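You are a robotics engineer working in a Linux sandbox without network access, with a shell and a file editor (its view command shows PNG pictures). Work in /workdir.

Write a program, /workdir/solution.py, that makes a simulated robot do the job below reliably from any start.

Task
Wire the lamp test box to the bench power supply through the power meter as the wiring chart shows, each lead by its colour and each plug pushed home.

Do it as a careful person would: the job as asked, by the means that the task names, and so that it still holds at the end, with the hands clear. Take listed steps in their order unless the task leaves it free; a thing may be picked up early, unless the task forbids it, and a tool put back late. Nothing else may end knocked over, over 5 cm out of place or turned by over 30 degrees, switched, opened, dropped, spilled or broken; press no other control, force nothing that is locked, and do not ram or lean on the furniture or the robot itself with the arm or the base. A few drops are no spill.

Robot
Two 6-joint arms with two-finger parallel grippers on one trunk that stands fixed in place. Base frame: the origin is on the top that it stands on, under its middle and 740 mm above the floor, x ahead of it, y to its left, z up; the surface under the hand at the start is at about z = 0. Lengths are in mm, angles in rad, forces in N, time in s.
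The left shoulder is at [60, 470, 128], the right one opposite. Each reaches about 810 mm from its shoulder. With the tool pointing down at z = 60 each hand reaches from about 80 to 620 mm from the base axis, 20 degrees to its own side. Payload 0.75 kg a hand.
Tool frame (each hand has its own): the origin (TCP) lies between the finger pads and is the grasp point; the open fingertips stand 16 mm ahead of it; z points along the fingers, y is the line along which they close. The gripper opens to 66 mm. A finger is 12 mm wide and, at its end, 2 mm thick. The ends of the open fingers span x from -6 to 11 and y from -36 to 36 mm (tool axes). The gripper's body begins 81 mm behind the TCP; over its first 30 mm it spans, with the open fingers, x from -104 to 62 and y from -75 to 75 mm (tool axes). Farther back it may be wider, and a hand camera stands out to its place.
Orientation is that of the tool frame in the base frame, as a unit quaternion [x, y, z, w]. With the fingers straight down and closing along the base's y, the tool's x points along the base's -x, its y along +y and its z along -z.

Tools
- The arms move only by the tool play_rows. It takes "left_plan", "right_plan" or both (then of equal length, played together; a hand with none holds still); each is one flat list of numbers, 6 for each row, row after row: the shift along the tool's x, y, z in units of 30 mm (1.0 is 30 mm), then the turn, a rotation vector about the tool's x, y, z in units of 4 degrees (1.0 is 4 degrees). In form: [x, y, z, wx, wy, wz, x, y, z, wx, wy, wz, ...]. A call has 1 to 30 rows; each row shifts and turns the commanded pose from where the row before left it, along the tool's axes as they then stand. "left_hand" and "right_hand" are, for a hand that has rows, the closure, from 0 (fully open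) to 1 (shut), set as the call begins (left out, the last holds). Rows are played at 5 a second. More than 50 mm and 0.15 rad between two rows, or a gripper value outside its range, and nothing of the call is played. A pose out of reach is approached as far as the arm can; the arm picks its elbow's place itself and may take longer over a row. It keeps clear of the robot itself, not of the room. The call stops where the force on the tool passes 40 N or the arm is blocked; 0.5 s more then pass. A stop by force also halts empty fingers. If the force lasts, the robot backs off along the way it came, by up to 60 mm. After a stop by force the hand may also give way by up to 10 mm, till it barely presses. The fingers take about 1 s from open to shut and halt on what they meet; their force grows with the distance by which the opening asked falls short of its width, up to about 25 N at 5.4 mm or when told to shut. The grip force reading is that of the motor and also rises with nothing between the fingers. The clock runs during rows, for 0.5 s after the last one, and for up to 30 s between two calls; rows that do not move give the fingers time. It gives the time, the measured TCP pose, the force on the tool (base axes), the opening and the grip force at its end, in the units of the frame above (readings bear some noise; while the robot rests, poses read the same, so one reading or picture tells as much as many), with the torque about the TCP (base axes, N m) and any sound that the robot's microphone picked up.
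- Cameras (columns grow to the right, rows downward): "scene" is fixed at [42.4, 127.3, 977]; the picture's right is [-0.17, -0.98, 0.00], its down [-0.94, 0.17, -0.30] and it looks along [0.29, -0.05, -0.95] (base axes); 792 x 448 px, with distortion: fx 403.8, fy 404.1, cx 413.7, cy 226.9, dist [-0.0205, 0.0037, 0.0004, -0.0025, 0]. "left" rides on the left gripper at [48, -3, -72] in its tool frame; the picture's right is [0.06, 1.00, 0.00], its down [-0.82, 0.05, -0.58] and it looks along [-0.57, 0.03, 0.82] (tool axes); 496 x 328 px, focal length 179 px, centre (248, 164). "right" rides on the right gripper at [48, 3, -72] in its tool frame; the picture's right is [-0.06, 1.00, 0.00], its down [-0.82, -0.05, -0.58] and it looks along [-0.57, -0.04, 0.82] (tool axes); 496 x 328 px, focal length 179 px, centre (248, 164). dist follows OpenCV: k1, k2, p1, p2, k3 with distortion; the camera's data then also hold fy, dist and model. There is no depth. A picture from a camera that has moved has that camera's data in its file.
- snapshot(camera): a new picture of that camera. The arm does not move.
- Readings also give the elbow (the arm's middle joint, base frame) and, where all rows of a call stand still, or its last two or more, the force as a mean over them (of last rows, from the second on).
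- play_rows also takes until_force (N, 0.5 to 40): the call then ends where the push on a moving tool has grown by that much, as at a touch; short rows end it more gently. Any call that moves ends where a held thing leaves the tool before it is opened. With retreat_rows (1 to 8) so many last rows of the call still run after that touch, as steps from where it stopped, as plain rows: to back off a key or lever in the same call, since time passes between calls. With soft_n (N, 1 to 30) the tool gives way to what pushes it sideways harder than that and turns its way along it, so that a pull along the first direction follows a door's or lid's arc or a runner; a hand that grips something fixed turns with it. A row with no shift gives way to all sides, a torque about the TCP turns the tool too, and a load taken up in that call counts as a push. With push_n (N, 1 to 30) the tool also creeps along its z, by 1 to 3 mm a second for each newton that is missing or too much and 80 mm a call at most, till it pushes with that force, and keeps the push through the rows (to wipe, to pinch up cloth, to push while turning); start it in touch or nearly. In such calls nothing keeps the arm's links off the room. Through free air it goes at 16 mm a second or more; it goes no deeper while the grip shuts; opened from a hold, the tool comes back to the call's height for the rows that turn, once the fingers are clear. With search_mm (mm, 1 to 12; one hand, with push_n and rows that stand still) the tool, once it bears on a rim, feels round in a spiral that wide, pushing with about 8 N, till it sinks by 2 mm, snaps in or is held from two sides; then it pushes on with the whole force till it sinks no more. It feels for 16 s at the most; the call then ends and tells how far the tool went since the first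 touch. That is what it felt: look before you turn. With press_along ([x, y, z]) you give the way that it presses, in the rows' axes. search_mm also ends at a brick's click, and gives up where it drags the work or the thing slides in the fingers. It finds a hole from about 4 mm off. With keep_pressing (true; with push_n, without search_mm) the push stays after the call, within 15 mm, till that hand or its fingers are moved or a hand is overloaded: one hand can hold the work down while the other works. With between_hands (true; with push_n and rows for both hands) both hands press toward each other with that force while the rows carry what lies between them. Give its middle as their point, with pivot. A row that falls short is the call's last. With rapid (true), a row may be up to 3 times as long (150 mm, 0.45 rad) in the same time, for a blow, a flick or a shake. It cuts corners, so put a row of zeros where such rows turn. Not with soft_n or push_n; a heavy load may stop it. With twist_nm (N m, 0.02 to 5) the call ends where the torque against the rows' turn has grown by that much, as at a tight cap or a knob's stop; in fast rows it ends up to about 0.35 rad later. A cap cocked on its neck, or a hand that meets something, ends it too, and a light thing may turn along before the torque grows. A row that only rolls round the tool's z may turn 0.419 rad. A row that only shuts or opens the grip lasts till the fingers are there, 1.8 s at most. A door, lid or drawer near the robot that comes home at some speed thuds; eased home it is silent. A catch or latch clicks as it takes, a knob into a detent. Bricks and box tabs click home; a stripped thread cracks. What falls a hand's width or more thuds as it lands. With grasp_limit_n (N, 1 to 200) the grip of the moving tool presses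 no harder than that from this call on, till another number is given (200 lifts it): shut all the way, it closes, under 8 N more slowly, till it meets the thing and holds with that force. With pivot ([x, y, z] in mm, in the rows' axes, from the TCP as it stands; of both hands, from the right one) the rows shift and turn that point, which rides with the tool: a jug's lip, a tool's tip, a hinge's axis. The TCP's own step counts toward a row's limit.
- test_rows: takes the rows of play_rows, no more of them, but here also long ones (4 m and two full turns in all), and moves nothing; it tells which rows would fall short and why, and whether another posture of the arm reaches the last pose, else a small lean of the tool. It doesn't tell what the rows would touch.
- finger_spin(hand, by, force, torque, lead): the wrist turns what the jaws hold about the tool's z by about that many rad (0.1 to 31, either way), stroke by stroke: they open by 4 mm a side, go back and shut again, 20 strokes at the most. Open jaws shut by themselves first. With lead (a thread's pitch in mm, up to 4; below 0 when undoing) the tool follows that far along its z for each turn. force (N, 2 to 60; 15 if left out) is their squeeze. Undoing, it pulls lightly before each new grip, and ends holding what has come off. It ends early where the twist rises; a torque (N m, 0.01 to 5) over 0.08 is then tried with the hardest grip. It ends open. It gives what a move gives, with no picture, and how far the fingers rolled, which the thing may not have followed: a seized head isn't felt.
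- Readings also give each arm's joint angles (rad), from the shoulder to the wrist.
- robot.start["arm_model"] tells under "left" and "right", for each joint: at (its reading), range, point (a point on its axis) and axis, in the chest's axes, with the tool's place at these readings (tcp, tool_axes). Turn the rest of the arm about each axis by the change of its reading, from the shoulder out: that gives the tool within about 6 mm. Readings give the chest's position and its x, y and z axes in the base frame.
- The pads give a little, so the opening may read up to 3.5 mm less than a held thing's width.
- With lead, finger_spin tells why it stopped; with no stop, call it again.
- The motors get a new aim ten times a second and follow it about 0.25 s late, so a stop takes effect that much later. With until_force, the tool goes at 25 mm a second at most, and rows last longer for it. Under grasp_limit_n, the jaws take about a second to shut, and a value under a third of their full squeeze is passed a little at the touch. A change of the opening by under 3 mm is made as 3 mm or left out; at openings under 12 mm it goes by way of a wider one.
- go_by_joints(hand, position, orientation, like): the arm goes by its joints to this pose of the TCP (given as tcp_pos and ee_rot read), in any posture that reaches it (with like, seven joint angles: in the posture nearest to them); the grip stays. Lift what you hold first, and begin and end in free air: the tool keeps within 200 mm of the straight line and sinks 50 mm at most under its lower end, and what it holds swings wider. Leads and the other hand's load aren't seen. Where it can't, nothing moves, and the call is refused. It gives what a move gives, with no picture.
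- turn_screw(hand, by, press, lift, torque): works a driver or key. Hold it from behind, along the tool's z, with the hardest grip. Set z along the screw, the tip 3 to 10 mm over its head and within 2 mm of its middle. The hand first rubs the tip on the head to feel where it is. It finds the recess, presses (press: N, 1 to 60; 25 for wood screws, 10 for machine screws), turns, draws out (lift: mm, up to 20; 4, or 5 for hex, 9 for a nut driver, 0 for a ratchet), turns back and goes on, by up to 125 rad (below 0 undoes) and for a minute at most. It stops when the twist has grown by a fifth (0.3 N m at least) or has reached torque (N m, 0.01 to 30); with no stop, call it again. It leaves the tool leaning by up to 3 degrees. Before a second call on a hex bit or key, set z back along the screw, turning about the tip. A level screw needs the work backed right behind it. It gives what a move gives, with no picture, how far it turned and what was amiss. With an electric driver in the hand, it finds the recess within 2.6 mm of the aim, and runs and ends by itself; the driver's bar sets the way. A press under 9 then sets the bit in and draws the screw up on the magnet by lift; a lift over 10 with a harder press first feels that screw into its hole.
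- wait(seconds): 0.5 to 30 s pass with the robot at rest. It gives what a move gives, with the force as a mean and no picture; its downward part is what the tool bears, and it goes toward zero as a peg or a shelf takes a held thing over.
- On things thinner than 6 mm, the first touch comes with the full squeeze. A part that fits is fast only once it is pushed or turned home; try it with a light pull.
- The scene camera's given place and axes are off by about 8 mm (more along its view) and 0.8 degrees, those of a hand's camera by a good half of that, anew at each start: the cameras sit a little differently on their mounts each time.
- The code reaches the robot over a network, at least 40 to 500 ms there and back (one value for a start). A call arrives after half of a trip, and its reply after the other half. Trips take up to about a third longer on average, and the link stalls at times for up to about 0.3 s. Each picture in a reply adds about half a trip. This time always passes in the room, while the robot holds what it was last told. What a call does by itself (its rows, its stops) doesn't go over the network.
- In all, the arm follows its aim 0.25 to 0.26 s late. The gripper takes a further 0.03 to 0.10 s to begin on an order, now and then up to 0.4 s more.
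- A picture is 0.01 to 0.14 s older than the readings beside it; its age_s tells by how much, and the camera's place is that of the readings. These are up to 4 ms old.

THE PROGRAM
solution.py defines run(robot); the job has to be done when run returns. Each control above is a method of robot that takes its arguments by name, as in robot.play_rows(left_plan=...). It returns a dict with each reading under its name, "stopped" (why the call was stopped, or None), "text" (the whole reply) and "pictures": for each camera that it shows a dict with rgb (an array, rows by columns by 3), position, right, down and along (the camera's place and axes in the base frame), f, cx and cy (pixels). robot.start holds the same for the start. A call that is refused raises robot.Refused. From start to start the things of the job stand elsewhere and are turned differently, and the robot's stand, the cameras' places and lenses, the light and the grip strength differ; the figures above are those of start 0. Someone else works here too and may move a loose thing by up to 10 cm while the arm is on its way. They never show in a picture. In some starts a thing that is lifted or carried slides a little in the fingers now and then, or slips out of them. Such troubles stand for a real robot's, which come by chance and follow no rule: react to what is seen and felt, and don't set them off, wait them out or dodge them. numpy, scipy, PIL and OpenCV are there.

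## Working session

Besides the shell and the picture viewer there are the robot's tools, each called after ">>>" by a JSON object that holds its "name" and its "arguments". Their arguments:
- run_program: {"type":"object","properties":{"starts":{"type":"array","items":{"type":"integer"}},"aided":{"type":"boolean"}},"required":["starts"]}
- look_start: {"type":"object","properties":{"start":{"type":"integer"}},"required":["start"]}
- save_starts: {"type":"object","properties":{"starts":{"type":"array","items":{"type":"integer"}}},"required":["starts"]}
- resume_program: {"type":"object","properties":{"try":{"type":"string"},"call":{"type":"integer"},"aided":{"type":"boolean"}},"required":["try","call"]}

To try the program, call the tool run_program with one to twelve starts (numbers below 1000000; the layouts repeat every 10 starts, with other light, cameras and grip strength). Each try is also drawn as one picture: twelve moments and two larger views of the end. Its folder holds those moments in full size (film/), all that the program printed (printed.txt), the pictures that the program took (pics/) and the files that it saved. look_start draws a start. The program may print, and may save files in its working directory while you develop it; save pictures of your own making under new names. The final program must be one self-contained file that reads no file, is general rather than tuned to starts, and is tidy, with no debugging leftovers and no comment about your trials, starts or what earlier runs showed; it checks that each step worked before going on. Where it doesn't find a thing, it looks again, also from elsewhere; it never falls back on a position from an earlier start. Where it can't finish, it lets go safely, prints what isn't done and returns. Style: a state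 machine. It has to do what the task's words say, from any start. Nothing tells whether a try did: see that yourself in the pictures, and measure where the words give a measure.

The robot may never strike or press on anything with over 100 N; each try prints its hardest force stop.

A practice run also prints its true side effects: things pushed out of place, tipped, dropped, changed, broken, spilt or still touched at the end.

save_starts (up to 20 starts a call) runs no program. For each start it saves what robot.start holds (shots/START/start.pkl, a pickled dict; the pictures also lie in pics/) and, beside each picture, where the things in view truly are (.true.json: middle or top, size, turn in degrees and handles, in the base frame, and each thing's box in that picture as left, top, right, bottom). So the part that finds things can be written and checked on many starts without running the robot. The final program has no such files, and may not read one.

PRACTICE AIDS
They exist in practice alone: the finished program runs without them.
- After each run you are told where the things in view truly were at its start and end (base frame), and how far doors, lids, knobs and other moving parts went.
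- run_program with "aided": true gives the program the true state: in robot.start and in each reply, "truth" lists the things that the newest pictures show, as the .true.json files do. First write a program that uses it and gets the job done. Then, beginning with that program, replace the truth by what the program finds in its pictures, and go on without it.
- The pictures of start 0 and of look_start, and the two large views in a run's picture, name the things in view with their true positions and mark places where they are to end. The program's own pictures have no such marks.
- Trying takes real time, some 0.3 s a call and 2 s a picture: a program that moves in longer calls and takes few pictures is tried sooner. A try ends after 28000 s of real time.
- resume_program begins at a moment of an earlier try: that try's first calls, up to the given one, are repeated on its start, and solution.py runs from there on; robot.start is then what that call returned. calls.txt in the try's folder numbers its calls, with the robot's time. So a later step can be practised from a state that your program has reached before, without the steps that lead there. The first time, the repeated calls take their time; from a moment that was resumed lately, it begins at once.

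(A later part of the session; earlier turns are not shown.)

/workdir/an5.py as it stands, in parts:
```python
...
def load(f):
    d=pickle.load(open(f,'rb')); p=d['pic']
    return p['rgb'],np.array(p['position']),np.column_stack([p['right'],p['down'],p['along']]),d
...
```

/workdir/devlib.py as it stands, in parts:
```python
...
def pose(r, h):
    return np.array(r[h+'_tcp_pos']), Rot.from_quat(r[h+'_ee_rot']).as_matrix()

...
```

View /workdir/tmp/a.png

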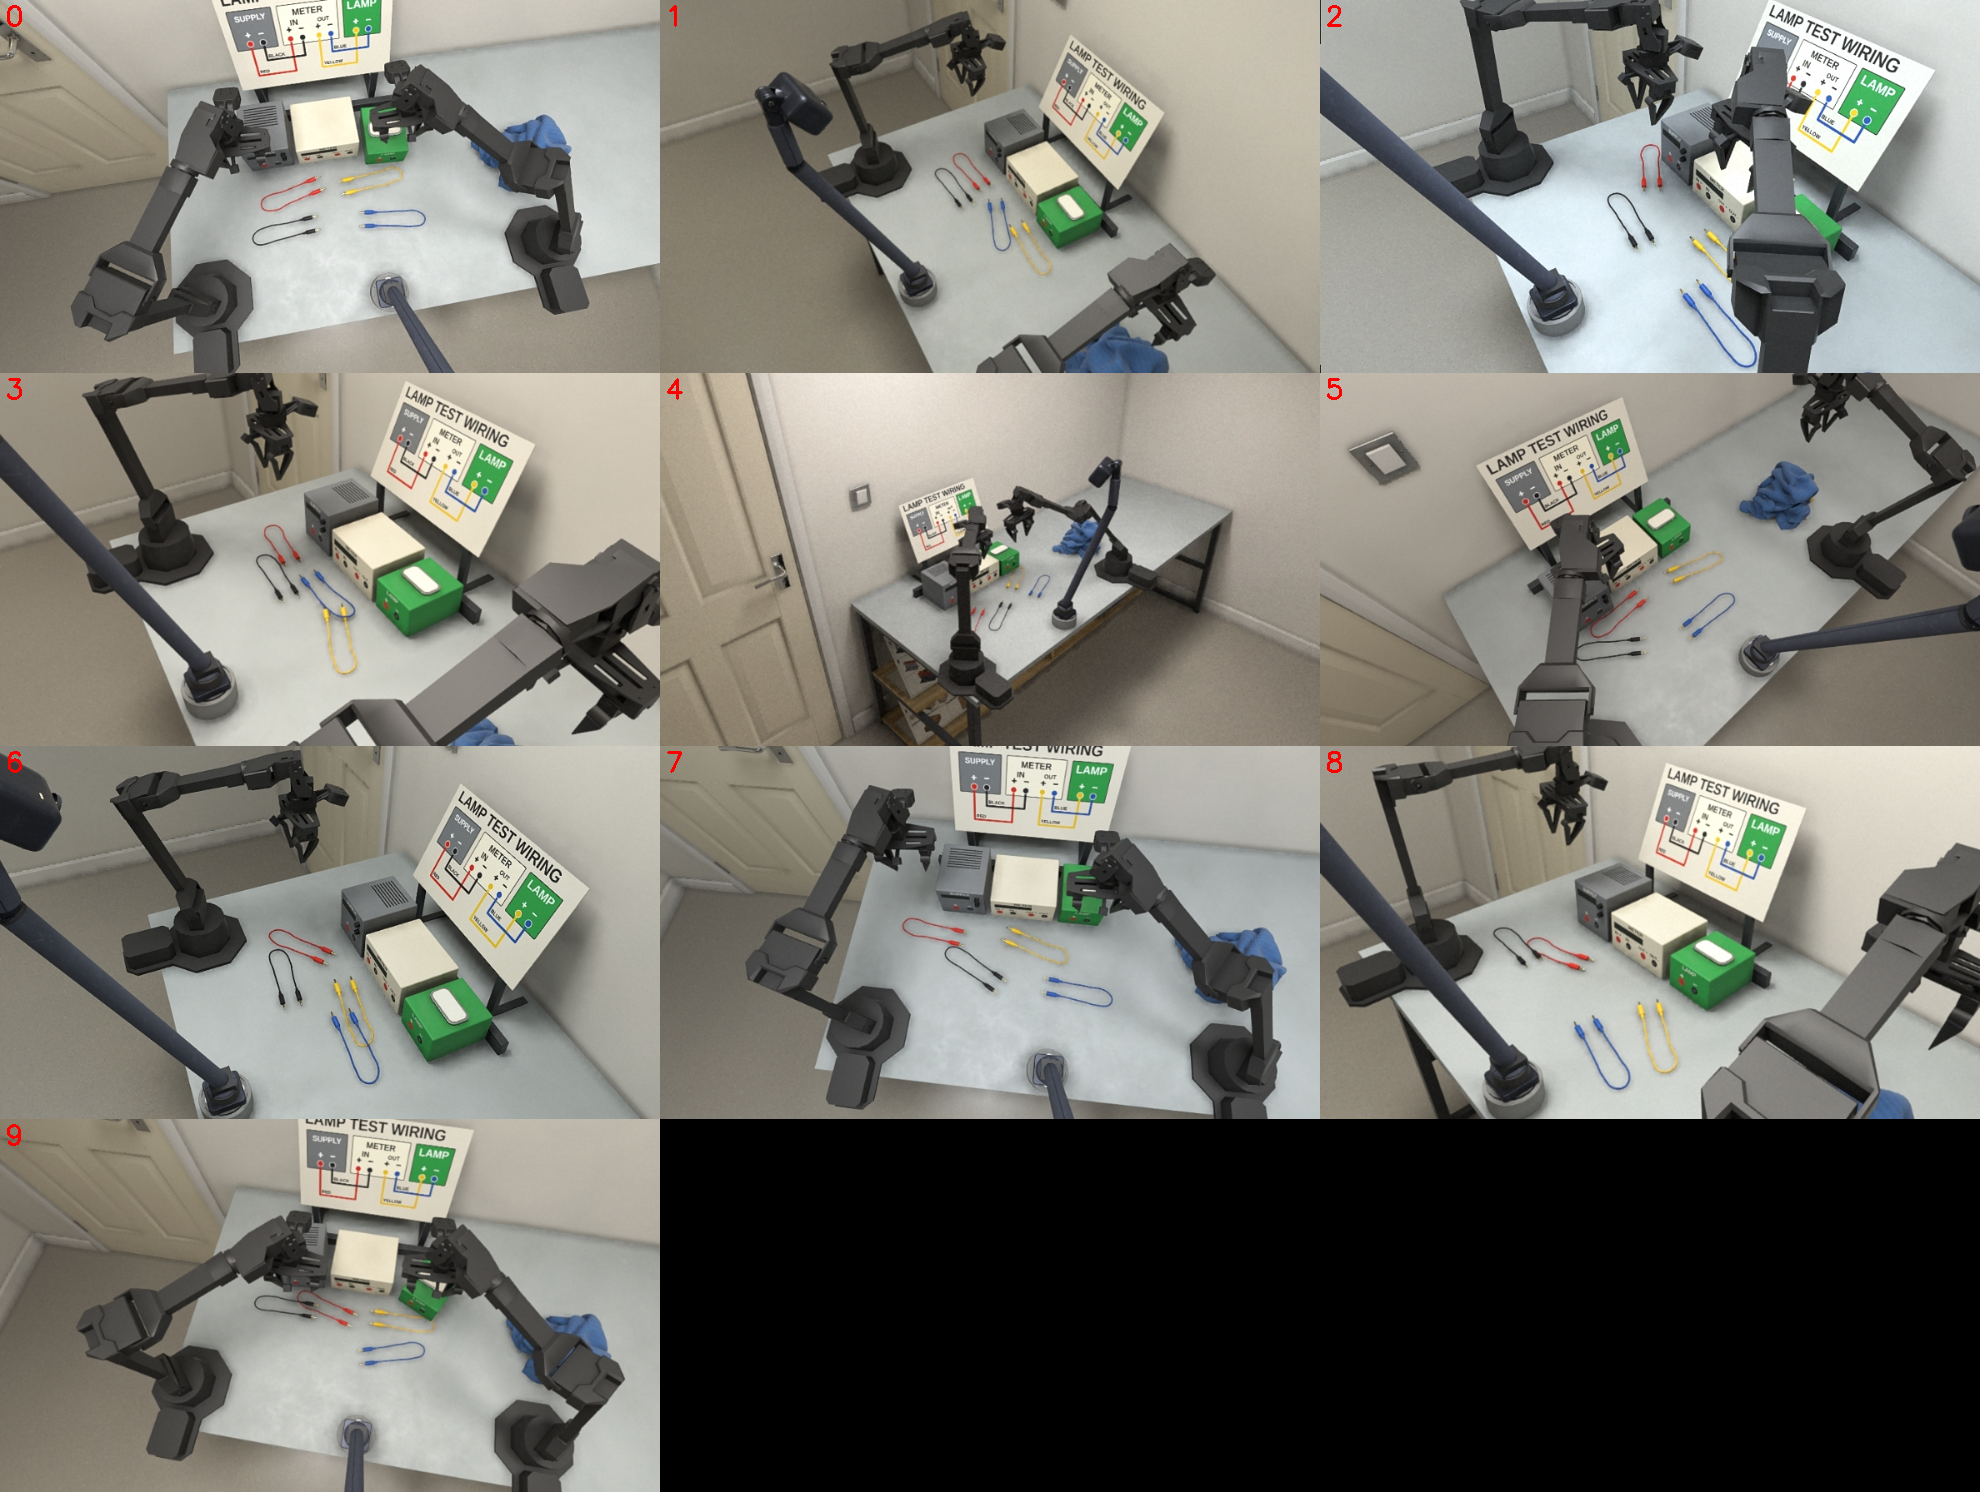

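```bash
cd /workdir && ls runs/012_start0/*.png | head -8; ls runs/00[45789]_start0/*.png runs/010_start0/*.png | tr '\n' ' '; python - <<'E'
import cv2,numpy as np
ims=[]
for k in (1,4,6):
    im=cv2.imread(f'runs/012_start0/s00{k}_left_fing.png')
    im=(255*(im/255)**.5).astype(np.uint8)
    ims.append(cv2.resize(im,None,fx=2,fy=2,interpolation=cv2.INTER_CUBIC))
import glob
f=sorted(glob.glob('runs/005_start0/s0*left*.png'))[-1]
im=cv2.imread(f); im=(255*(im/255)**.6).astype(np.uint8); ims.append(cv2.resize(im,None,fx=2,fy=2,interpolation=cv2.INTER_CUBIC))
cv2.imwrite('tmp/a.png',np.vstack([np.hstack(ims[:2]),np.hstack(ims[2:])]))
E
```

```text
runs/012_start0/film.png
runs/012_start0/s001_left_fing.png
runs/012_start0/s002_left_fing.png
runs/012_start0/s003_left_fing.png
runs/012_start0/s004_left_fing.png
runs/012_start0/s005_left_fing.png
runs/012_start0/s006_left_fing.png
runs/012_start0/s007_left_fing.png
runs/004_start0/film.png runs/004_start0/s001_left_down.png runs/004_start0/s002_left_down.png runs/004_start0/s003_left_shut.png runs/004_start0/s004_left_up.png runs/004_start0/s005_left_front.png runs/004_start0/s006_left_front.png runs/004_start0/s007_right_side.png runs/004_start0/s008_scene_.png runs/005_start0/film.png runs/005_start0/s001_left_down.png runs/005_start0/s002_left_touch.png runs/005_start0/s003_left_shut.png runs/005_start0/s004_left_up.png runs/005_start0/s005_left_front.png runs/005_start0/s006_left_al.png runs/005_start0/s007_left_al.png runs/005_start0/s008_left_al.png runs/005_start0/s009_right_side.png runs/005_start0/s010_right_side.png runs/005_start0/s011_right_side.png runs/005_start0/s012_right_side.png runs/005_start0/s013_right_side.png runs/005_start0/s014_right_side.png runs/005_start0/s015_right_side.png runs/005_start0/s016_right_side.png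 runs/005_start0/s017_right_side.png runs/005_start0/s018_left_in.png runs/007_start0/film.png runs/007_start0/s001_right_side.png runs/007_start0/s002_left_in.png runs/007_start0/s003_right_side.png runs/007_start0/s004_left_in.png runs/008_start0/film.png runs/008_start0/s001_right_side.png runs/008_start0/s002_right_side.png runs/008_start0/s003_right_side.png runs/008_start0/s004_right_side.png runs/008_start0/s005_right_side.png runs/008_start0/s006_right_side.png runs/008_start0/s007_right_side.png runs/008_start0/s008_right_side.png runs/008_start0/s009_left_in.png runs/009_start0/film.png runs/009_start0/s001_right_side.png runs/009_start0/s002_right_side.png runs/009_start0/s003_right_side.png runs/009_start0/s004_right_side.png runs/009_start0/s005_right_side.png runs/009_start0/s006_right_side.png runs/009_start0/s007_right_side.png runs/009_start0/s008_left_in.png runs/009_start0/s009_right_side.png runs/009_start0/s010_right_side.png runs/009_start0/s011_right_side.png runs/009_start0/s012_right_side.png runs/009_start0/s013_right_side.png runs/009_start0/s014_right_side.png runs/009_start0/s015_right_side.png runs/010_start0/film.png runs/010_start0/s001_left_.png runs/010_start0/s002_right_.png 
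```

View /workdir/tmp/a.png

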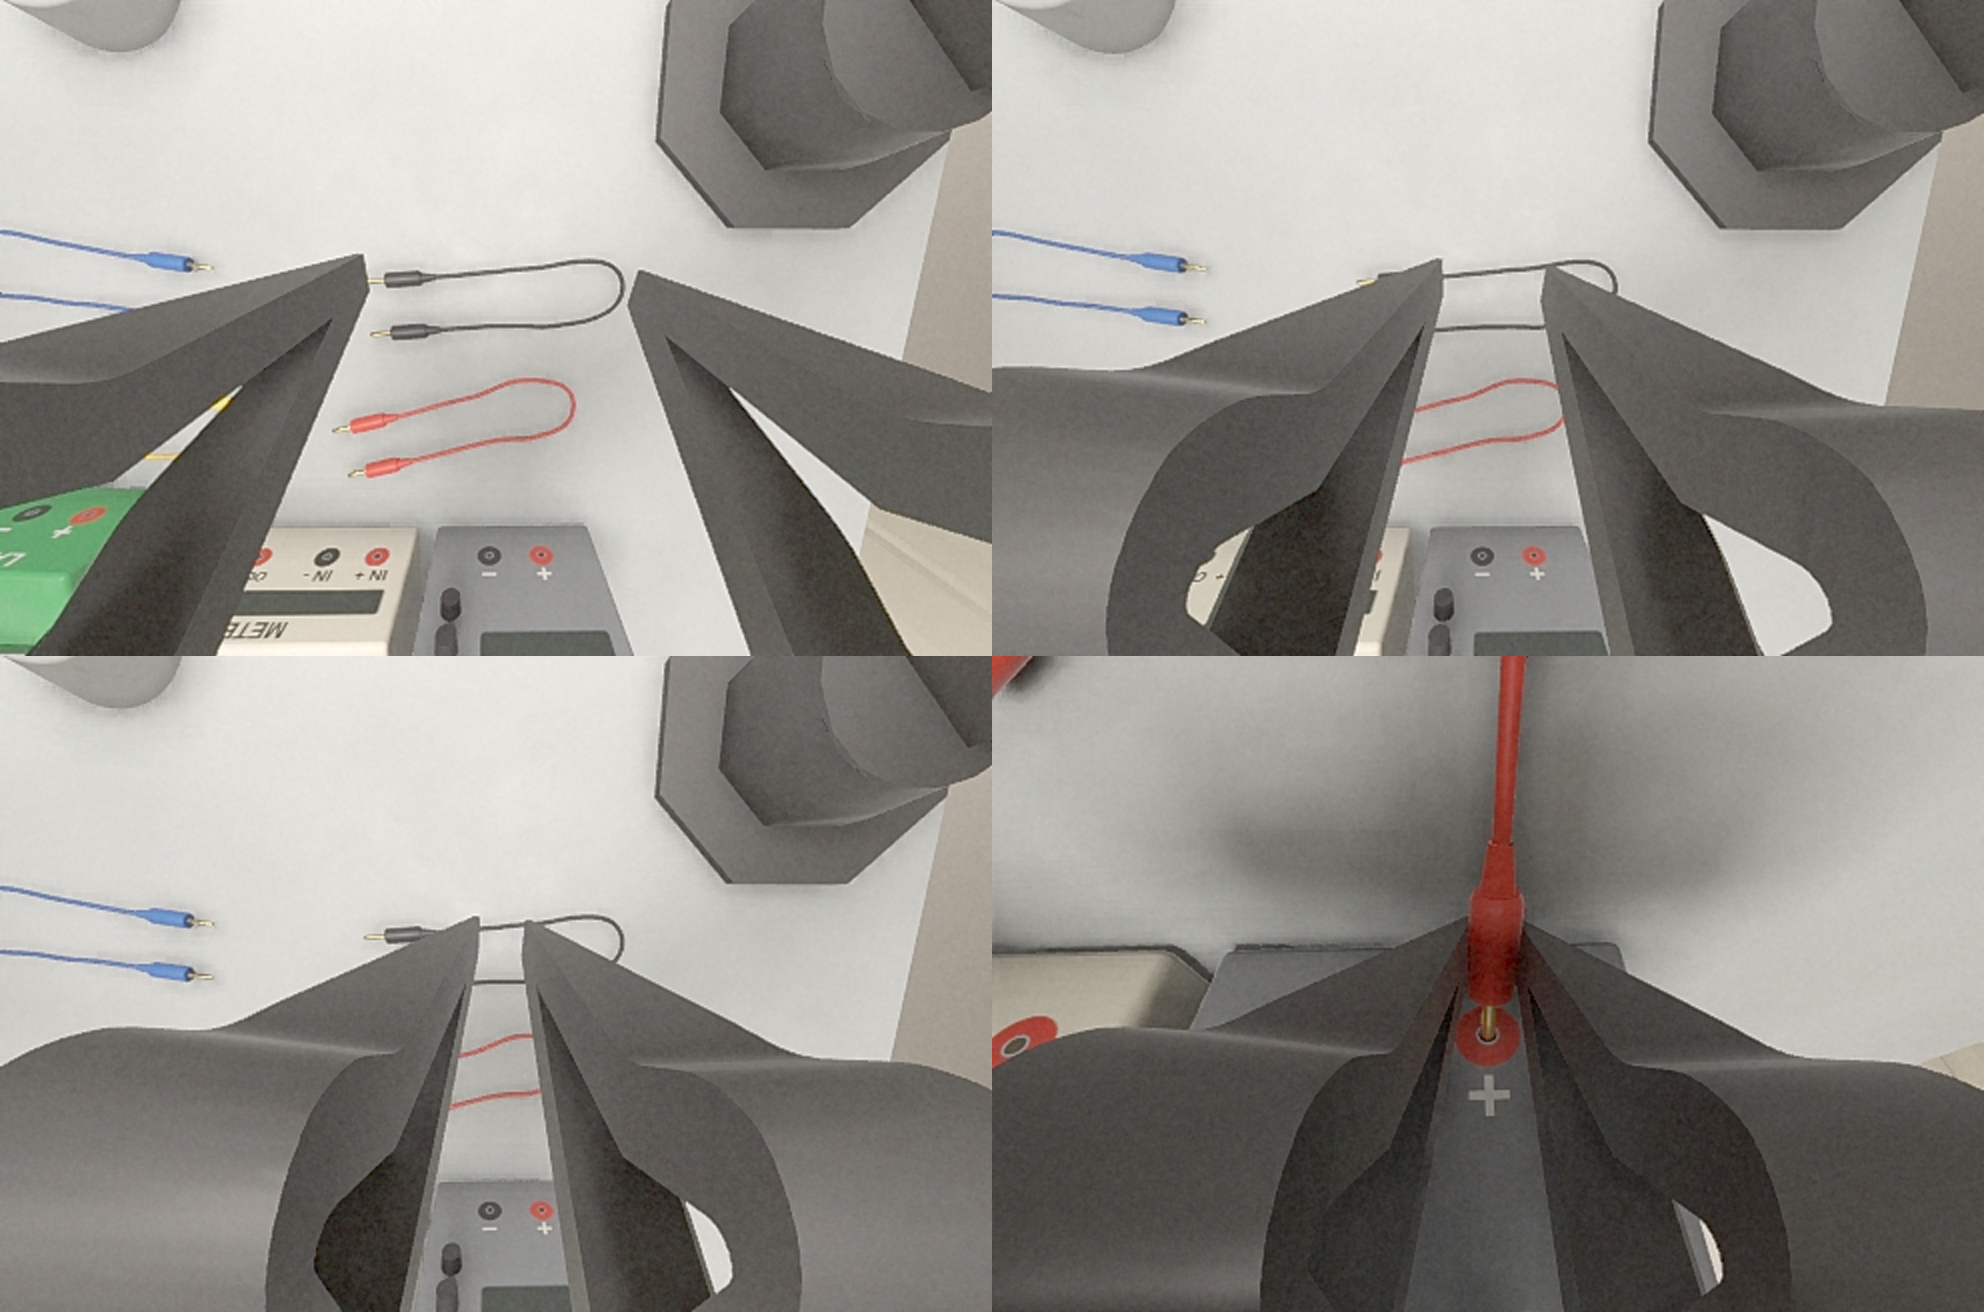

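```bash
cd /workdir && cat > an6.py <<'E'
import sys; sys.path.insert(0,'/workdir')
from devlib import *
import glob
for k in (1,2,3,4,6,7):
    d=pickle.load(open(f'runs/012_start0/s00{k}_left_fing.pkl','rb')); p=d['pic']
    if k==1:
        print({a:b for a,b in p.items() if a!='rgb'})
        t,R=pose(d['r'],'left'); Rc=np.column_stack([p['right'],p['down'],p['along']])
        print(R.T@(p['position']-t)); print((R.T@Rc).T.round(4))
    g=p['rgb'].astype(np.float32).mean(2)
    g=cv2.resize(g,None,fx=4,fy=4,interpolation=cv2.INTER_CUBIC)
    m=(g<110).astype(np.uint8)
    m=cv2.morphologyEx(m,cv2.MORPH_OPEN,np.ones((3,3),np.uint8))
    m[:480]=0
    cs,_=cv2.findContours(m,cv2.RETR_EXTERNAL,cv2.CHAIN_APPROX_NONE)
    print('w',d['r']['left_width'])
    for c in cs:
        if cv2.contourArea(c)>1e5:
            print('  ',[tuple(map(float,((v[0]+.5)/4-.5).round(1))) for v in cv2.approxPolyDP(c,5,True)])
for s in (1,3,4,6,9,12):
  for f in (f'runs/011_start{s}/s001_left_top.pkl',glob.glob(f'runs/011_start{s}/s*_right_top.pkl')[0]):
    d=pickle.load(open(f,'rb')); p=d['pic']; h=d['cam']
    t,R=pose(d['r'],h); Rc=np.column_stack([p['right'],p['down'],p['along']])
    print(s,h,p['f'],p['cx'],p['cy'],(R.T@(p['position']-t)).round(1),(R.T@Rc).T.round(3).ravel(),d['r'][h+'_width'])
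E
python an6.py
```

```text
{'position': array([185.9, 246.8, 284.4]), 'right': array([-0.0558,  0.998 ,  0.0279]), 'down': array([0.9817, 0.0497, 0.1841]), 'along': array([ 0.1824,  0.0376, -0.9825]), 'f': 179.3, 'cx': 248.0, 'cy': 164.0, 'age_s': 0.05}
[ 48.53361556  -3.55081138 -71.39502713]
[[ 0.0576  0.9983  0.0009]
 [-0.8162  0.0476 -0.5759]
 [-0.575   0.0324  0.8175]]
w 65.9
   [(316.1, 327.4), (291.1, 261.1), (271.6, 260.6), (268.4, 262.4), (265.9, 261.6), (269.4, 260.6), (249.9, 261.1), (262.1, 262.1), (242.1, 262.4), (241.9, 261.1), (247.6, 260.6), (231.9, 259.1), (224.1, 260.6), (230.6, 262.1), (218.6, 263.4), (216.9, 268.4), (216.4, 264.9), (208.1, 262.6), (195.1, 262.6), (194.4, 260.9), (178.6, 260.9), (175.9, 262.4), (170.9, 260.9), (136.9, 261.6), (143.1, 242.4), (184.1, 145.9), (181.1, 126.9), (67.6, 153.9), (-0.4, 145.6), (0.4, 148.4), (60.9, 154.9), (-0.4, 170.9), (-0.4, 263.1), (5.1, 263.6), (-0.4, 265.1), (-0.4, 277.1), (4.9, 275.6), (12.4, 276.6), (3.1, 282.9), (1.4, 281.9), (7.4, 277.6), (-0.4, 279.4), (-0.4, 326.4), (107.6, 327.4), (111.9, 318.6), (128.6, 318.6), (133.9, 311.4), (127.9, 310.9), (127.4, 312.1), (131.4, 312.9), (125.9, 315.4), (129.4, 316.4), (121.6, 317.9), (120.4, 316.6), (123.6, 310.9), (118.6, 317.4), (115.6, 317.9), (119.1, 311.9), (115.1, 310.6), (116.6, 307.4), (186.4, 306.6), (188.6, 304.9), (191.1, 294.4), (122.1, 295.1), (124.1, 289.4), (128.6, 290.1), (128.9, 286.6), (125.4, 285.4), (126.4, 283.1), (135.4, 277.1), (134.6, 274.4), (130.4, 273.6), (135.1, 263.4), (206.4, 263.1), (207.1, 268.6), (193.6, 320.1), (193.6, 327.4)]
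   [(495.4, 119.6), (487.6, 119.6), (488.9, 120.1), (487.1, 122.1), (485.1, 119.6), (479.9, 121.1), (474.6, 119.6), (470.9, 126.9), (468.1, 123.1), (464.6, 123.9), (464.9, 121.1), (467.4, 119.6), (463.9, 119.6), (450.1, 180.1), (327.9, 136.9), (318.4, 135.4), (313.1, 152.4), (374.9, 327.4), (456.1, 327.1), (418.1, 261.9), (364.9, 193.4), (439.6, 254.6), (495.4, 271.6), (495.4, 127.1), (492.6, 127.1)]
w 49.9
   [(495.4, 119.6), (462.6, 119.6), (447.4, 188.6), (314.1, 137.6), (304.9, 131.4), (298.1, 129.4), (217.4, 137.1), (208.1, 135.1), (200.1, 135.9), (198.4, 128.1), (194.1, 127.6), (95.6, 155.6), (78.1, 153.1), (65.6, 154.4), (-0.4, 146.6), (-0.4, 149.4), (66.1, 156.4), (76.6, 160.6), (23.9, 177.4), (-0.4, 181.6), (-0.4, 278.4), (4.1, 277.6), (-0.4, 279.9), (-0.4, 327.4), (39.6, 327.4), (38.9, 325.6), (60.1, 305.6), (57.1, 312.6), (46.1, 327.4), (136.1, 327.4), (144.1, 307.9), (187.1, 307.4), (191.6, 296.6), (190.9, 294.6), (148.1, 294.9), (159.4, 264.4), (167.1, 267.6), (170.6, 265.9), (171.9, 268.1), (175.4, 267.6), (176.4, 265.1), (180.1, 267.6), (194.6, 267.9), (195.4, 264.9), (196.9, 267.1), (199.1, 264.9), (206.6, 265.1), (192.9, 320.6), (192.9, 327.4), (316.4, 327.4), (294.4, 266.1), (291.9, 262.4), (282.9, 261.9), (288.1, 260.4), (262.9, 257.6), (263.1, 255.4), (258.4, 257.1), (256.6, 254.9), (254.1, 255.1), (253.9, 257.6), (251.4, 255.9), (250.1, 257.9), (238.6, 257.4), (238.6, 255.6), (234.1, 255.9), (233.6, 257.4), (232.1, 255.4), (230.9, 256.9), (227.6, 256.1), (219.6, 258.4), (217.4, 261.4), (220.6, 262.6), (217.9, 264.4), (215.1, 261.1), (207.6, 259.1), (160.6, 259.4), (176.1, 216.4), (188.9, 214.4), (201.9, 208.4), (241.4, 198.9), (253.6, 192.6), (256.1, 193.1), (256.6, 195.9), (257.6, 191.6), (271.4, 191.9), (262.4, 193.1), (266.6, 195.9), (268.1, 193.9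), (272.9, 193.6), (274.4, 196.1), (274.6, 192.9), (278.1, 192.9), (284.4, 199.6), (283.1, 208.6), (281.4, 210.1), (281.9, 206.1), (279.9, 205.9), (278.1, 209.6), (281.1, 210.9), (277.9, 213.4), (275.9, 211.4), (271.6, 212.6), (272.4, 209.4), (270.9, 208.4), (267.9, 209.9), (269.9, 211.6), (266.9, 213.1), (262.1, 213.1), (260.6, 210.9), (256.9, 213.9), (248.4, 214.1), (247.4, 216.9), (252.4, 218.1), (246.1, 218.1), (246.4, 215.1), (239.4, 216.9), (240.1, 220.4), (236.9, 220.1), (237.1, 217.9), (232.4, 218.1), (230.1, 220.4), (222.4, 219.6), (216.9, 222.9), (216.9, 226.4), (213.1, 223.6), (210.4, 226.1), (213.6, 226.9), (204.1, 228.6), (199.1, 226.1), (198.1, 228.6), (182.6, 231.6), (181.1, 234.4), (175.9, 236.1), (182.1, 235.4), (180.6, 237.4), (184.4, 239.1), (197.4, 236.1), (205.6, 231.4), (222.1, 227.6), (226.6, 228.4), (226.1, 226.9), (229.4, 228.1), (229.9, 225.9), (241.9, 222.6), (267.6, 221.9), (267.4, 219.9), (273.9, 219.4), (273.6, 217.9), (281.6, 214.4), (286.6, 208.1), (287.4, 200.6), (285.1, 194.4), (279.4, 190.4), (272.6, 189.1), (276.4, 187.9), (276.1, 186.4), (270.1, 185.9), (269.4, 188.4), (257.6, 188.4), (231.1, 198.4), (224.1, 199.4), (222.1, 196.4), (221.9, 198.4), (218.6, 197.6), (218.1, 201.4), (212.9, 202.4), (211.1, 200.1), (211.6, 203.1), (201.6, 206.4), (194.1, 206.6), (192.9, 204.1), (192.4, 206.4), (179.1, 208.6), (193.9, 164.9), (196.1, 170.4), (211.9, 169.6), (221.9, 165.9), (235.9, 164.6), (274.9, 164.6), (288.4, 162.6), (299.4, 158.6), (349.4, 327.4), (429.4, 327.4), (396.9, 265.4), (355.4, 207.9), (403.1, 253.1), (476.1, 279.6), (495.4, 288.6)]
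w 33.1
   [(495.4, 119.6), (472.4, 119.6), (471.1, 124.1), (469.6, 122.6), (470.9, 119.6), (466.6, 119.6), (467.1, 121.9), (465.4, 119.6), (462.6, 119.9), (444.9, 199.6), (311.9, 143.6), (310.4, 136.9), (306.6, 132.4), (296.4, 128.9), (216.9, 136.9), (216.1, 129.1), (212.4, 128.6), (58.6, 181.6), (43.1, 183.9), (-0.4, 181.6), (-0.4, 327.4), (166.1, 327.4), (172.1, 307.1), (187.1, 306.4), (191.4, 295.9), (190.6, 294.1), (175.9, 293.4), (177.6, 288.6), (180.9, 287.4), (178.1, 284.9), (185.1, 262.9), (207.4, 263.9), (193.4, 319.6), (193.1, 327.4), (316.1, 327.4), (292.4, 262.6), (284.9, 260.6), (257.9, 260.4), (254.6, 258.6), (252.4, 260.6), (239.9, 258.9), (238.6, 260.6), (229.1, 258.4), (222.1, 260.6), (227.4, 262.1), (218.9, 262.6), (217.9, 264.1), (191.9, 262.6), (190.9, 260.4), (185.9, 261.4), (193.1, 235.9), (198.6, 234.9), (206.1, 230.1), (239.1, 222.4), (261.6, 220.6), (280.6, 214.1), (286.4, 206.9), (285.4, 195.1), (280.1, 190.6), (269.6, 188.4), (255.1, 188.6), (238.1, 196.1), (201.9, 205.9), (210.9, 169.6), (214.1, 167.1), (228.4, 164.6), (270.9, 164.1), (282.4, 162.4), (284.6, 163.4), (322.1, 327.4), (399.6, 327.4), (395.4, 320.9), (379.4, 280.4), (364.6, 252.1), (426.4, 280.4), (441.6, 291.9), (447.1, 300.1), (449.4, 312.6), (445.9, 316.1), (421.1, 327.4), (495.4, 327.4)]
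w 25.0
   [(495.4, 119.6), (463.9, 119.6), (445.4, 202.6), (421.9, 197.6), (312.9, 147.6), (310.1, 135.6), (300.1, 129.6), (225.9, 136.9), (224.4, 129.4), (221.6, 128.9), (204.9, 135.4), (193.1, 136.4), (189.9, 140.9), (75.1, 183.4), (59.9, 185.1), (24.9, 182.9), (-0.4, 183.6), (-0.4, 327.4), (180.1, 327.4), (185.4, 307.4), (188.9, 305.9), (192.4, 295.6), (188.6, 293.6), (191.4, 282.1), (194.6, 277.4), (193.6, 273.9), (197.1, 263.1), (207.9, 264.6), (193.9, 320.6), (193.9, 327.4), (385.6, 327.4), (355.9, 256.9), (404.6, 282.9), (417.1, 298.6), (419.6, 310.1), (417.9, 313.9), (393.9, 327.4), (495.4, 327.4)]
w 10.9
   [(495.4, 119.6), (462.9, 119.6), (444.1, 202.6), (406.6, 200.6), (389.9, 195.6), (308.4, 153.6), (311.6, 146.1), (310.6, 136.9), (306.1, 131.6), (296.4, 128.9), (240.9, 134.9), (239.1, 134.1), (239.1, 130.4), (235.9, 129.9), (219.4, 136.9), (208.9, 134.6), (192.9, 135.9), (191.4, 139.1), (193.1, 143.1), (202.4, 142.9), (202.9, 144.4), (112.6, 184.6), (99.6, 186.9), (51.1, 185.6), (17.1, 195.6), (-0.4, 204.9), (-0.4, 327.4), (495.4, 327.4)]
w 0.0
   [(495.4, 119.6), (464.1, 119.9), (444.1, 211.6), (418.4, 201.6), (376.9, 199.6), (356.1, 191.6), (301.1, 159.1), (308.4, 153.6), (312.6, 146.1), (311.4, 136.9), (301.9, 129.9), (285.9, 129.9), (255.6, 133.6), (252.9, 130.9), (249.4, 130.6), (241.1, 135.4), (221.1, 137.4), (210.4, 135.4), (193.9, 136.4), (192.4, 141.4), (194.4, 143.6), (210.9, 142.9), (219.4, 139.4), (232.6, 138.1), (233.1, 139.6), (143.9, 186.6), (134.9, 188.6), (99.1, 187.6), (77.4, 194.9), (51.9, 211.6), (33.6, 229.1), (23.9, 241.9), (16.4, 242.6), (-0.4, 250.6), (-0.4, 263.4), (7.4, 263.9), (-0.4, 264.6), (-0.4, 275.9), (5.6, 276.6), (-0.4, 279.6), (-0.4, 327.4), (495.4, 327.4), (495.4, 257.4), (477.9, 236.6), (488.1, 246.1), (493.9, 246.4), (494.4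, 247.9), (489.4, 247.6), (491.1, 249.6), (495.4, 248.1), (493.9, 244.4), (495.4, 240.1), (477.6, 232.4), (474.6, 233.1), (463.4, 223.6), (471.9, 229.1), (486.6, 231.9), (485.9, 233.1), (487.9, 234.1), (491.6, 233.4), (490.4, 235.4), (495.4, 236.9), (495.4, 230.6), (482.6, 230.9), (475.1, 225.9), (495.4, 226.4)]
1 left 179.3 248.0 164.0 [ 48.1  -2.3 -71.7] [ 0.059  0.998 -0.003 -0.818  0.047 -0.574 -0.573  0.036  0.819] 66.0
1 right 179.3 248.0 164.0 [ 47.6   3.4 -70.8] [-0.06   0.998 -0.    -0.817 -0.049 -0.574 -0.573 -0.034  0.819] 66.0
3 left 179.3 248.0 164.0 [ 47.1  -3.4 -71.6] [ 0.059  0.998 -0.003 -0.818  0.047 -0.574 -0.573  0.037  0.819] 66.0
3 right 179.3 248.0 164.0 [ 47.2   2.5 -71. ] [-0.06   0.998 -0.002 -0.818 -0.051 -0.574 -0.573 -0.033  0.819] 66.0
4 left 179.3 248.0 164.0 [ 45.9  -3.5 -72.2] [ 0.061  0.998  0.002 -0.816  0.051 -0.575 -0.574  0.033  0.818] 66.0
4 right 179.3 248.0 164.0 [ 47.    2.4 -70.9] [-0.057  0.998  0.    -0.817 -0.047 -0.574 -0.573 -0.033  0.819] 66.0
6 left 179.3 248.0 164.0 [ 46.3  -3.5 -71.8] [ 0.062  0.998  0.002 -0.816  0.052 -0.575 -0.574  0.034  0.818] 65.9
6 right 179.3 248.0 164.0 [ 45.7   2.6 -69.3] [-0.055  0.999  0.001 -0.816 -0.045 -0.577 -0.576 -0.032  0.817] 65.9
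9 left 179.3 248.0 164.0 [ 47.   -2.3 -71.6] [ 0.061  0.998  0.001 -0.816  0.05  -0.576 -0.575  0.034  0.818] 66.1
9 right 179.3 248.0 164.0 [ 47.3   3.1 -70.7] [-0.061  0.998  0.003 -0.817 -0.048 -0.575 -0.574 -0.038  0.818] 66.1
12 left 179.3 248.0 164.0 [ 49.3  -3.9 -71.1] [ 0.058  0.998 -0.001 -0.818  0.047 -0.573 -0.572  0.034  0.819] 65.9
12 right 179.3 248.0 164.0 [ 48.5   3.3 -70.2] [-0.061  0.998  0.001 -0.817 -0.049 -0.575 -0.573 -0.036  0.818] 65.9
```

```bash
cd /workdir && python - <<'E'
import cv2,numpy as np,glob
ims=[]
for f,x,y in (('runs/011_start1/s009_left_box.png',150,0),('runs/011_start3/s006_left_box.png',200,0),('runs/011_start4/s011_left_pre.png',170,30),('runs/011_start6/s013_left_pre.png',170,30),('runs/011_start9/s015_left_pre.png',170,30),('runs/011_start12/s024_right_pre.png',170,30),('runs/005_start0/s004_left_up.png',170,60),('runs/005_start0/s007_left_al.png',170,90)):
    im=cv2.imread(f)[y:y+140,x:x+160]
    ims.append(cv2.resize(im,None,fx=3,fy=3,interpolation=cv2.INTER_CUBIC))
cv2.imwrite('tmp/a.png',np.vstack([np.hstack(ims[:4]),np.hstack(ims[4:])]))
E
```

```text
[ WARN:0@0.024] global loadsave.cpp:275 findDecoder imread_('runs/011_start9/s015_left_pre.png'): can't open/read file: check file path/integrity
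Traceback (most recent call last):
  File "<stdin>", line 4, in <module>
TypeError: 'NoneType' object is not subscriptable
```

View /workdir/tmp/a.png

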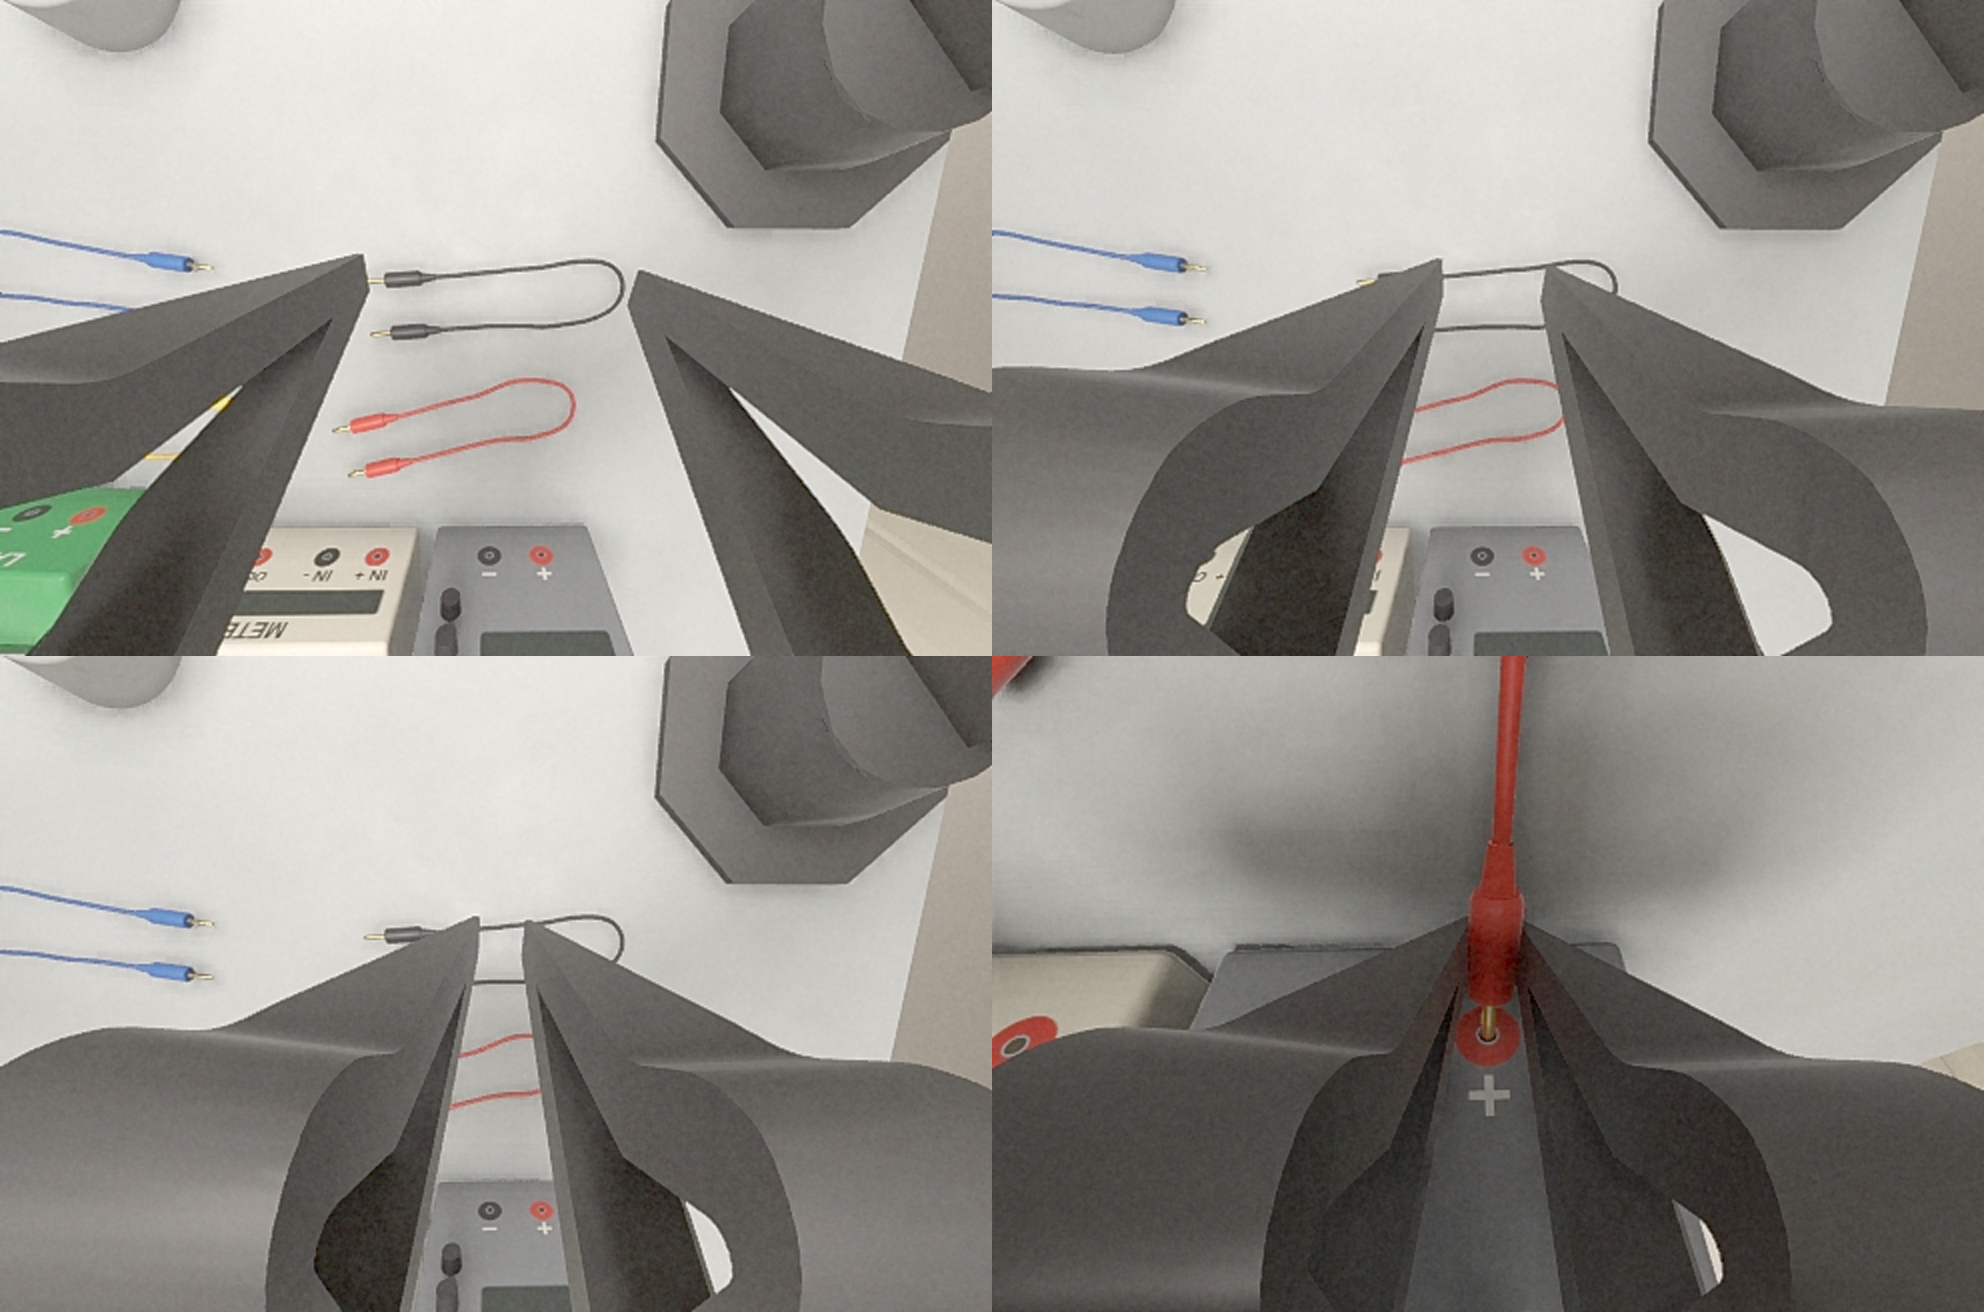

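```bash
cd /workdir && python - <<'E'
import cv2,numpy as np,glob
ims=[]
pre=lambda s,k: sorted(glob.glob(f'runs/011_start{s}/s*_pre.png'))[k]
for f,x,y in (('runs/011_start1/s009_left_box.png',150,0),('runs/011_start3/s006_left_box.png',200,0),(pre(4,1),170,30),(pre(6,3),170,30),(pre(9,5),170,30),(pre(12,-1),170,30),('runs/005_start0/s004_left_up.png',170,60),('runs/005_start0/s007_left_al.png',170,90)):
    im=cv2.imread(f)[y:y+140,x:x+160]
    ims.append(cv2.resize(im,None,fx=3,fy=3,interpolation=cv2.INTER_CUBIC))
cv2.imwrite('tmp/a.png',np.vstack([np.hstack(ims[:4]),np.hstack(ims[4:])]))
E
```

```text
(no output)
```

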